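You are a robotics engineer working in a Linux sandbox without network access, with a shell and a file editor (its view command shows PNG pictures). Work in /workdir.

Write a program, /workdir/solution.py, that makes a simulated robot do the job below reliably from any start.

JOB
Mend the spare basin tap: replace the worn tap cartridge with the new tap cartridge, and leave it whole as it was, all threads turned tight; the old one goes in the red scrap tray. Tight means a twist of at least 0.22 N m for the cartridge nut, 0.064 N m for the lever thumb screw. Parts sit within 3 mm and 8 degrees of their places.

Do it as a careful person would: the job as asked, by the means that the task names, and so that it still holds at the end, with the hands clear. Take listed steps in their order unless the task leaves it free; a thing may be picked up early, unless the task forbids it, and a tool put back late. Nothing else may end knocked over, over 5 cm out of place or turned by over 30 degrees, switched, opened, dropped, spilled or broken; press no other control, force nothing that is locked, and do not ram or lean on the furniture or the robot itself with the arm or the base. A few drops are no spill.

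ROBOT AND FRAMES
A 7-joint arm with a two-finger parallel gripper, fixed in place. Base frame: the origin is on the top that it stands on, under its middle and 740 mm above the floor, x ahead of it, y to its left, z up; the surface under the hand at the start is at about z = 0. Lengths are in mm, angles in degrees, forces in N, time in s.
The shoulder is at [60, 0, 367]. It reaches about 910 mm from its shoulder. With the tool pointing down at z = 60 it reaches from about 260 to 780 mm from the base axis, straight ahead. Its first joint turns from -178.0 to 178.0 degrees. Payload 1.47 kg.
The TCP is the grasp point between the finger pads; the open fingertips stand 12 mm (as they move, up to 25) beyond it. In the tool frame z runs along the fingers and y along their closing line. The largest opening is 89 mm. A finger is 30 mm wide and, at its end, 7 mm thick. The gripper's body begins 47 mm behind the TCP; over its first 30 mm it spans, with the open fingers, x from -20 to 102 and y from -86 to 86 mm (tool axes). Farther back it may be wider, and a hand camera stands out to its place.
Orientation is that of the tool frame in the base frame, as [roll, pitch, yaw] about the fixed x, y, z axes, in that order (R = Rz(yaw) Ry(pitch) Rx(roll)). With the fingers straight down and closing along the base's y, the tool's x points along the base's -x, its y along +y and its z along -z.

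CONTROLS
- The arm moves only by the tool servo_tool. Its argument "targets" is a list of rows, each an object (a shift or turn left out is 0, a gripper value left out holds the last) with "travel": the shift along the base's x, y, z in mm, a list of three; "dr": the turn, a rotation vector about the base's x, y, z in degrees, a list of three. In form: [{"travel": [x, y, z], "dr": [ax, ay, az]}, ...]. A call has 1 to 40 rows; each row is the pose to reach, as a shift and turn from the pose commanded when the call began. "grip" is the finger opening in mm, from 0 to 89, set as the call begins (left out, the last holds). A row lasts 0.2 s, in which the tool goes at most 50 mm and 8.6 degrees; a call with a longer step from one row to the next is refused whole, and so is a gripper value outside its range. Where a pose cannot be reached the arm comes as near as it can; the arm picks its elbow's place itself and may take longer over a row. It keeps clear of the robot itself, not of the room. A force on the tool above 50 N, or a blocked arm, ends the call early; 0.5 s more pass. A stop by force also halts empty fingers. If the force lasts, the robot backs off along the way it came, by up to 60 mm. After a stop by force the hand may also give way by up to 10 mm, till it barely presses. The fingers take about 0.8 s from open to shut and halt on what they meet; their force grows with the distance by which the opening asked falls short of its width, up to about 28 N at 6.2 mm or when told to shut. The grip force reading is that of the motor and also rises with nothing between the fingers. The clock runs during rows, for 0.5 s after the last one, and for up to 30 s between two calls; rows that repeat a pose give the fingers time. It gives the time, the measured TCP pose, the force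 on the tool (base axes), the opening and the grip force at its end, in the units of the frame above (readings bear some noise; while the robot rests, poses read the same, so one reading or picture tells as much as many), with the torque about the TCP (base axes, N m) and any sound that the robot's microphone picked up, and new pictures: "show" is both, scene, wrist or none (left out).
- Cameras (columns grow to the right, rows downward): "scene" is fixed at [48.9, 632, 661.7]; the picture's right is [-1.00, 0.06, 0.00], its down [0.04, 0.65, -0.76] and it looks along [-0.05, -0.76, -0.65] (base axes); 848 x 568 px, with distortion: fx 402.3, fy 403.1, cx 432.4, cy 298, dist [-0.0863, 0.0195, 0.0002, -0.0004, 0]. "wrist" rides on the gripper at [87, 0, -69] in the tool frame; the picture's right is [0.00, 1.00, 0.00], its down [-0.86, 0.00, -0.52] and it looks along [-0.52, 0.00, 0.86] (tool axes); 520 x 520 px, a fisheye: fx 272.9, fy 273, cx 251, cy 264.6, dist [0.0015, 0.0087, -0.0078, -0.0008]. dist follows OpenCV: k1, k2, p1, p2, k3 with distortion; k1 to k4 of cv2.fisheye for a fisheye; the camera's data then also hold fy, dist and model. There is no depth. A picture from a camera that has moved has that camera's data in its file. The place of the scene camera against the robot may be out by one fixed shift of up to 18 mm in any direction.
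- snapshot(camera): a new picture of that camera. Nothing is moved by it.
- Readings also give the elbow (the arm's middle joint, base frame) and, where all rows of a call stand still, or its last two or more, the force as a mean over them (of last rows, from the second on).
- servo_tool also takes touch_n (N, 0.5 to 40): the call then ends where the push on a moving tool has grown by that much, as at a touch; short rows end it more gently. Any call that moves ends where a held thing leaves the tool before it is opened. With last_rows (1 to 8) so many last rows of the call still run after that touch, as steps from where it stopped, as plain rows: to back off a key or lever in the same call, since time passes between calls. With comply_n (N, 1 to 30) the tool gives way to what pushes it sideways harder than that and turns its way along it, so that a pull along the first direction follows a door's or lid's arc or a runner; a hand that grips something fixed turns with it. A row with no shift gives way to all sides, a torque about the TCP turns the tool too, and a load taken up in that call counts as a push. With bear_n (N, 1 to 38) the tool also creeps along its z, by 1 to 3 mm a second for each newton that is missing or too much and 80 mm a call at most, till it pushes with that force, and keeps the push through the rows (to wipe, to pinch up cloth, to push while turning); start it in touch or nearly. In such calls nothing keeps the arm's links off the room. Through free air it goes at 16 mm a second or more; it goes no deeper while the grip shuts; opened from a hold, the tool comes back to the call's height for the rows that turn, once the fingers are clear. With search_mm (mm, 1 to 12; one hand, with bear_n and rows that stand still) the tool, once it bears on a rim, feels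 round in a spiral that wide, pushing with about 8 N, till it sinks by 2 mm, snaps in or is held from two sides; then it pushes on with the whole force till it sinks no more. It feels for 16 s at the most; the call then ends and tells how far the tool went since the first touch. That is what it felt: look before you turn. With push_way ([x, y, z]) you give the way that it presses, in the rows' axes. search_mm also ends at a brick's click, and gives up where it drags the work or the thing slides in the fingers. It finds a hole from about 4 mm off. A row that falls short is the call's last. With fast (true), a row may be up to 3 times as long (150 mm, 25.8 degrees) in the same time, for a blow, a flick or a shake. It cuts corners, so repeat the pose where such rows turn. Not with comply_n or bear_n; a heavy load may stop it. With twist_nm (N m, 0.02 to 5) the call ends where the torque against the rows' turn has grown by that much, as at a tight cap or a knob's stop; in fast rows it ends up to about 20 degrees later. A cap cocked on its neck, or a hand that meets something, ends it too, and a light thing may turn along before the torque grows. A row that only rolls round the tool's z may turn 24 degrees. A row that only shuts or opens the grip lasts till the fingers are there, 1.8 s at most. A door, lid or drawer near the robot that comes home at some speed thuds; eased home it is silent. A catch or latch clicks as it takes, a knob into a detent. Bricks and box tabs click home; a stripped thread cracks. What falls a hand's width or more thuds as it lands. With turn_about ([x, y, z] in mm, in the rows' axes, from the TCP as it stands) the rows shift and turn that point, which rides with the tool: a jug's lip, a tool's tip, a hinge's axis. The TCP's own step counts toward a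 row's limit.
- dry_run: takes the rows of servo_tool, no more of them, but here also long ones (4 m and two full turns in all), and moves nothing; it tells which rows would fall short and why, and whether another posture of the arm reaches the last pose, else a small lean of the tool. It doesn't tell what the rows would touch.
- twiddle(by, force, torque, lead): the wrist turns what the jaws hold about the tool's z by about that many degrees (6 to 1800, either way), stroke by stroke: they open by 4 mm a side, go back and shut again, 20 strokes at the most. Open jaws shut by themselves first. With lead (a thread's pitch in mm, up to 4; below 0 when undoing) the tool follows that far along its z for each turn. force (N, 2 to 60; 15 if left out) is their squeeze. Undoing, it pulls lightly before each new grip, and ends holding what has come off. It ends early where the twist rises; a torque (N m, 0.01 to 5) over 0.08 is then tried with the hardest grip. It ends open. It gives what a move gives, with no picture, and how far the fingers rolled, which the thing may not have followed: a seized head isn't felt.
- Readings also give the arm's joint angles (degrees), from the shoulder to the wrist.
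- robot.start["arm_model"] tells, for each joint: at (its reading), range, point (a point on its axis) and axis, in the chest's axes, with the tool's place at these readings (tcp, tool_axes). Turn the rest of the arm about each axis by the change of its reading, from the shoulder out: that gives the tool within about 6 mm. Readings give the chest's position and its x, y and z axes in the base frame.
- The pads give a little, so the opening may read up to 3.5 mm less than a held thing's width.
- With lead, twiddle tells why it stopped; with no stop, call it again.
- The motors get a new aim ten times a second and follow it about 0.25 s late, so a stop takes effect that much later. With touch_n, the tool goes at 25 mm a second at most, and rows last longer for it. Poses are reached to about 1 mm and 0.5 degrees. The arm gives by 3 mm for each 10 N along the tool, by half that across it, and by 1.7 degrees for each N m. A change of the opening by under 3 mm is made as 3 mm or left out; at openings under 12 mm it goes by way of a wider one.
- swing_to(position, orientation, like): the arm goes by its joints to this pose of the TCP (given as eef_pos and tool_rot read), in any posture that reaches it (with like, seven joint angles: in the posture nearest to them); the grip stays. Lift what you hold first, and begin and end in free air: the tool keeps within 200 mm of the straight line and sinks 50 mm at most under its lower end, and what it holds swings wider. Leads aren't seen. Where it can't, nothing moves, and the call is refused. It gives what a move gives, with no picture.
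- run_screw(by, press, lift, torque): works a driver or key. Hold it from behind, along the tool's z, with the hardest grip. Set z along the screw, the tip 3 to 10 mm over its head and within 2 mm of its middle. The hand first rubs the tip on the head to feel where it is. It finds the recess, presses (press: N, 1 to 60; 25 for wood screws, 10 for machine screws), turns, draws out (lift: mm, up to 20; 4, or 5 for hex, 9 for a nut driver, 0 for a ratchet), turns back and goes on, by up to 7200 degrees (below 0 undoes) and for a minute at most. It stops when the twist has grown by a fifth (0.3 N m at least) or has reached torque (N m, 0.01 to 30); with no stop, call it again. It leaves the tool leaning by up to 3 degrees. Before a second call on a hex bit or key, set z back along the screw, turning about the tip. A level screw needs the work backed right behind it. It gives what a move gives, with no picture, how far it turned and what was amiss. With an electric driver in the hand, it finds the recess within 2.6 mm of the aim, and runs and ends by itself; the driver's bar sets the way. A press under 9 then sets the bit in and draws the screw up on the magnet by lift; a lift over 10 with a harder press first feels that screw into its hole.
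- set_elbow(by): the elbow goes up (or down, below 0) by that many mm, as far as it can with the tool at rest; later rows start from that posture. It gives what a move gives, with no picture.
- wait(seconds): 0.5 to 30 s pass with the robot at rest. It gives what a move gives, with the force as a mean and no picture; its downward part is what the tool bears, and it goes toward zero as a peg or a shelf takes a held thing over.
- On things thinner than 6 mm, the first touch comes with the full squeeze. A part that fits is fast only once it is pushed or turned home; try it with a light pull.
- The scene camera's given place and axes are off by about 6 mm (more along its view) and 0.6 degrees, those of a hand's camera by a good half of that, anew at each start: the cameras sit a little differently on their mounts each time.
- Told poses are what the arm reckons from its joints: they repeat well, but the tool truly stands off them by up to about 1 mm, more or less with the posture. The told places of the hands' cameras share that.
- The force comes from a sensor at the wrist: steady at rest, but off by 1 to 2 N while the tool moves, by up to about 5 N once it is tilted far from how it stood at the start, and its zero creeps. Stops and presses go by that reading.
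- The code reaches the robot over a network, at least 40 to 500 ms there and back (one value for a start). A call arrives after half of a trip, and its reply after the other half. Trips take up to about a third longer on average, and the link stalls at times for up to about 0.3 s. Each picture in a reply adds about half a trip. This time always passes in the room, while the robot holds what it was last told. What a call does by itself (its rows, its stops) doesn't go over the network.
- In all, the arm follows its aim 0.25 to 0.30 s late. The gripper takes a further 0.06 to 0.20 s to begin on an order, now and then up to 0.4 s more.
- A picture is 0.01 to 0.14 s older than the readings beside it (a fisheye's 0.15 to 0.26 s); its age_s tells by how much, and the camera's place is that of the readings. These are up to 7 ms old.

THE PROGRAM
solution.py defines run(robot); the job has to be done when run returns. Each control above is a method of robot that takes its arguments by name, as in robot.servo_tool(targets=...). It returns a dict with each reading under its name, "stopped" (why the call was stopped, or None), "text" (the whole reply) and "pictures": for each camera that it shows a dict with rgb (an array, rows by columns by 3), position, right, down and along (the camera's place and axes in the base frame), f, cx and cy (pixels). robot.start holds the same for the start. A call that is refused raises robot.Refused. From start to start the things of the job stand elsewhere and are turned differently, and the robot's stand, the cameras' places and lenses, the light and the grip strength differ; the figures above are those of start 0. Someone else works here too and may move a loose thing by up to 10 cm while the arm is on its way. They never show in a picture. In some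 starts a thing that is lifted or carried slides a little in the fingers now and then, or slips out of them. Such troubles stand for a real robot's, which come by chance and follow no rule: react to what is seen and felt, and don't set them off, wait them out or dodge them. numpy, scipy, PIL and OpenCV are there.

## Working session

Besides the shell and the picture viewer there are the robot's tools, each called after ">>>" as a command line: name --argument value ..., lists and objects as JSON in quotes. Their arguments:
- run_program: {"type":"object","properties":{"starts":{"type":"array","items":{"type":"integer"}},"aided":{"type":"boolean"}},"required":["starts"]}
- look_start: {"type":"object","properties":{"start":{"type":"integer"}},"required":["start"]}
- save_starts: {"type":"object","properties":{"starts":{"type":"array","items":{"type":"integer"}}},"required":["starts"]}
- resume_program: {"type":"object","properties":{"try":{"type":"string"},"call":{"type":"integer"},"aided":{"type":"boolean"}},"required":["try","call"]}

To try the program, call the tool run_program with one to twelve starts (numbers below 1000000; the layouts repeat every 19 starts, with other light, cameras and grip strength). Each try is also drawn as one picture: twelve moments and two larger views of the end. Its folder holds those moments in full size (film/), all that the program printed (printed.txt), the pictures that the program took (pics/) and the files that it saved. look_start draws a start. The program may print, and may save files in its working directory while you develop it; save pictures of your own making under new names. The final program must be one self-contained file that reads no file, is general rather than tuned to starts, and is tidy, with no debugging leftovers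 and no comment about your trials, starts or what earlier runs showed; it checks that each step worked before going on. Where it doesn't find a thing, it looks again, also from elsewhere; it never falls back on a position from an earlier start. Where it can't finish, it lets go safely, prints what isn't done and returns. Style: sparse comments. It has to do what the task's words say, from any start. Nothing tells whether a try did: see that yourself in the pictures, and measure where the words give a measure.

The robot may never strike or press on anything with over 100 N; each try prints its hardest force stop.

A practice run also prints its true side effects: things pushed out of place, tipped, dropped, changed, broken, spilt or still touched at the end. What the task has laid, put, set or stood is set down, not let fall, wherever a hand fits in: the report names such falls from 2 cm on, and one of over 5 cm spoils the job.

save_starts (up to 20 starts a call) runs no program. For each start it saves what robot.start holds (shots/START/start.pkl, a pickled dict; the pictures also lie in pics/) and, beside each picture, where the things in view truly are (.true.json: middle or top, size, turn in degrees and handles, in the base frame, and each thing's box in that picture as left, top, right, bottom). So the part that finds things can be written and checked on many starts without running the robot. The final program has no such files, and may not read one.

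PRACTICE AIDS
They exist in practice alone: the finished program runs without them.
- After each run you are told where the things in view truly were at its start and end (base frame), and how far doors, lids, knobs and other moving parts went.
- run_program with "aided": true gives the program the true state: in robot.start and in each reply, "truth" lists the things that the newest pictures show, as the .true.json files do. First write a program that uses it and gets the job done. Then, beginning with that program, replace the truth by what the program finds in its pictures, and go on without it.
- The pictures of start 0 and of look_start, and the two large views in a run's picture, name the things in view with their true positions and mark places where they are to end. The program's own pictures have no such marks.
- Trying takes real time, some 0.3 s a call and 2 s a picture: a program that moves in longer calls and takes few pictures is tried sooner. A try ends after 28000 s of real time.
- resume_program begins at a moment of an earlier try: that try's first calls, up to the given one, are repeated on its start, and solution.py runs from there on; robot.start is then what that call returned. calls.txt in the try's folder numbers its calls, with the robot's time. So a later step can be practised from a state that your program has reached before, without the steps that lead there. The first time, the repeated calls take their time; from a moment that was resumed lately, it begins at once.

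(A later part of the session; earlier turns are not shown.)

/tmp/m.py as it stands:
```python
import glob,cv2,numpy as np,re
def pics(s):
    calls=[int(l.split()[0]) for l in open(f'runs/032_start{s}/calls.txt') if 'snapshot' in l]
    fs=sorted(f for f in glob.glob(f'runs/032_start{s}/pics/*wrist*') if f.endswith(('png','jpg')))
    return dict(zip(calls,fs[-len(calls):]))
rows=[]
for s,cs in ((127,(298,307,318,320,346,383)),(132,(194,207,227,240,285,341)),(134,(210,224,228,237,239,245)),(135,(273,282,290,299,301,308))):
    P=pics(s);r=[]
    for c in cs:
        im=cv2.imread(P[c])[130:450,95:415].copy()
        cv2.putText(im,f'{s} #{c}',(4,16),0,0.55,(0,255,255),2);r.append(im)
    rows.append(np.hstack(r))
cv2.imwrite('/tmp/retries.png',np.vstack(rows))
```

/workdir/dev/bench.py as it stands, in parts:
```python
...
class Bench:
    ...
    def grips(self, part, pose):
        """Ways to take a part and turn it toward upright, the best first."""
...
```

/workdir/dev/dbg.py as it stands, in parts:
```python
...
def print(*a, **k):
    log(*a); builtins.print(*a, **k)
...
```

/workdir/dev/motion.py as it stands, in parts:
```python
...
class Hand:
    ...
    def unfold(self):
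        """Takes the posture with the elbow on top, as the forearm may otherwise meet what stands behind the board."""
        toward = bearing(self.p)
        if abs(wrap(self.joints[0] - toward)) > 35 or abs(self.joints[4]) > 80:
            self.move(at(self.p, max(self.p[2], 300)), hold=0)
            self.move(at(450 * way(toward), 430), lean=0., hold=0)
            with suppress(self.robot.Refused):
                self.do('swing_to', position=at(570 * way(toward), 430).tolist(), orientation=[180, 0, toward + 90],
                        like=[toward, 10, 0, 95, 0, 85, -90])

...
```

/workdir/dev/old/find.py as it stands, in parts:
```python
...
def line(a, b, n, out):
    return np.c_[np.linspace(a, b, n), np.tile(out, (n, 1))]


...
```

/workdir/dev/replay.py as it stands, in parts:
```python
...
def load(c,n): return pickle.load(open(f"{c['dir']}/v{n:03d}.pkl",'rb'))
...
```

>>> resume_program --try "032_start132" --call 209 --aided true

```text
start 132: the program ran to its end; ended at 344 s after 1 calls; force stops 0; side effects: wt new is still touched; picture: runs/033_start132/film.png
truly, at the start (base frame, mm): new tap cartridge middle [383.0, 490.0, 45.0], turned 142.0 degrees; tap dome middle [520.0, 485.0, 127.0], turned 180.0 degrees; tap lever middle [520.0, 518.0, 162.0], turned 180.0 degrees; lever thumb screw middle [520.0, 485.0, 172.0], turned 180.0 degrees; red scrap tray inside top [200.0, 450.0, 16.0], turned 180.0 degrees; red scrap tray middle [200.0, 450.0, 23.0], turned 180.0 degrees
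truly, at the end (base frame, mm): new tap cartridge middle [520.0, 487.0, 128.0], turned -180.0 degrees; cartridge nut middle [184.0, 555.0, 25.0], turned 127.0 degrees; tap dome middle [333.0, 434.0, 32.0], turned 180.0 degrees; tap lever middle [284.0, 587.0, 27.0], turned 180.0 degrees; lever thumb screw middle [374.0, 555.0, 22.0], turned 121.0 degrees; worn tap cartridge middle [203.0, 456.0, 49.0], turned -180.0 degrees; red scrap tray inside top [200.0, 450.0, 16.0], turned 180.0 degrees; spare basin tap middle [520.0, 524.0, 66.0], turned 180.0 degrees; tap repair board middle [520.0, 500.0, 6.0], turned 180.0 degrees; tap leaflet middle [482.0, 179.0, 133.0], turned 177.0 degrees; red scrap tray middle [200.0, 450.0, 23.0], turned 180.0 degrees
[519.8, 485.4, 167.6] [179.8, 0.1, 90.3] 10.0
new tap cartridge [520.0, 487.0, 128.0] -180.0 0
spare basin tap [520.0, 524.0, 66.0] 180.0 0
```

>>> resume_program --try "032_start132" --call 287 --aided true

```text
start 132: the program ran to its end; ended at 520 s after 1 calls; force stops 0; side effects: wt new is still touched; picture: runs/034_start132/film.png
truly, at the start (base frame, mm): new tap cartridge middle [383.0, 490.0, 45.0], turned 142.0 degrees; tap dome middle [520.0, 485.0, 127.0], turned 180.0 degrees; tap lever middle [520.0, 518.0, 162.0], turned 180.0 degrees; lever thumb screw middle [520.0, 485.0, 172.0], turned 180.0 degrees; red scrap tray inside top [200.0, 450.0, 16.0], turned 180.0 degrees; red scrap tray middle [200.0, 450.0, 23.0], turned 180.0 degrees
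truly, at the end (base frame, mm): new tap cartridge middle [520.0, 487.0, 128.0], turned -180.0 degrees; cartridge nut middle [184.0, 555.0, 25.0], turned 127.0 degrees; tap dome middle [333.0, 434.0, 32.0], turned 180.0 degrees; tap lever middle [284.0, 587.0, 27.0], turned 180.0 degrees; lever thumb screw middle [374.0, 555.0, 22.0], turned 121.0 degrees; worn tap cartridge middle [203.0, 456.0, 49.0], turned -180.0 degrees; red scrap tray inside top [200.0, 450.0, 16.0], turned 180.0 degrees; spare basin tap middle [520.0, 523.0, 66.0], turned 180.0 degrees; tap repair board middle [520.0, 500.0, 6.0], turned 180.0 degrees; tap leaflet middle [482.0, 179.0, 133.0], turned 177.0 degrees; red scrap tray middle [200.0, 450.0, 23.0], turned 180.0 degrees
[519.9, 485.3, 163.2] [-179.8, -0.3, 90.3] 10.0
new tap cartridge [520.0, 487.0, 128.0] -180.0 0
spare basin tap [520.0, 523.0, 66.0] 180.0 0
```

```bash
cd /workdir; cp dev/final_b.txt solution.py; cmp solution.py runs/032_start132/solution.py && echo restored
```

```text
restored
```

```bash
cd /workdir; cat > /tmp/m2.py <<'E'
import glob,cv2,numpy as np,json
exec(open('/tmp/m.py').read().split('rows=[]')[0])
P=pics(132);r=[]
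for c in (207,285,395):
    im=cv2.resize(cv2.imread(P[c])[200:340,200:310],None,fx=5,fy=5,interpolation=cv2.INTER_CUBIC)
    for y in range(0,700,50): cv2.line(im,(0,y),(20,y),(0,255,255),1)
    cv2.putText(im,f'#{c}',(30,24),0,0.8,(0,255,255),2);r.append(im)
    a=cv2.imread(P[c]).astype(int)[200:340,240:270]
    blue=((a[...,0]-a[...,2])>30).mean(1)
    print(c,'blue from row',200+np.flatnonzero(blue>0.5)[[0,-1]], json.load(open(P[c].replace('.png','.json')))['position'])
cv2.imwrite('/tmp/grips.png',np.hstack(r))
E
python3 /tmp/m2.py
```

```text
207 blue from row [256 292] [519.7, 572.7, 286.7]
285 blue from row [256 292] [520.0, 572.9, 287.3]
395 blue from row [260 295] [519.9, 572.9, 287.3]
```

View /tmp/grips.png

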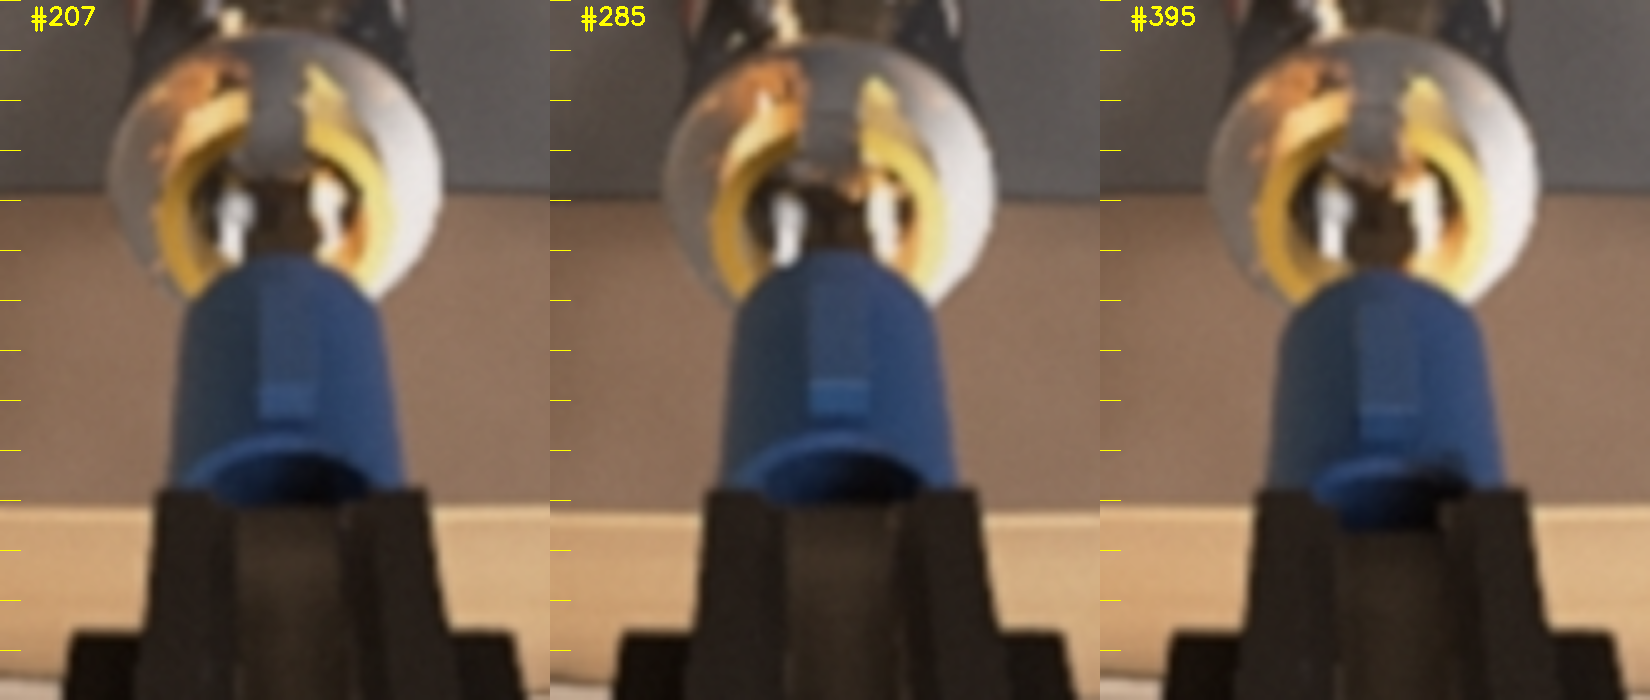

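```bash
cd /workdir; for s in 127 138; do cmp solution.py runs/032_start$s/solution.py && echo same; done; python3 -c "import ast;ast.parse(open('solution.py').read());print('parses')"; grep -c "truth\|pickle\|open(\|imread\|imwrite" solution.py; cat runs/032_start*/printed.txt | sort | uniq -c
```

```text
same
same
parses
0
     12 The tap is mended.
```

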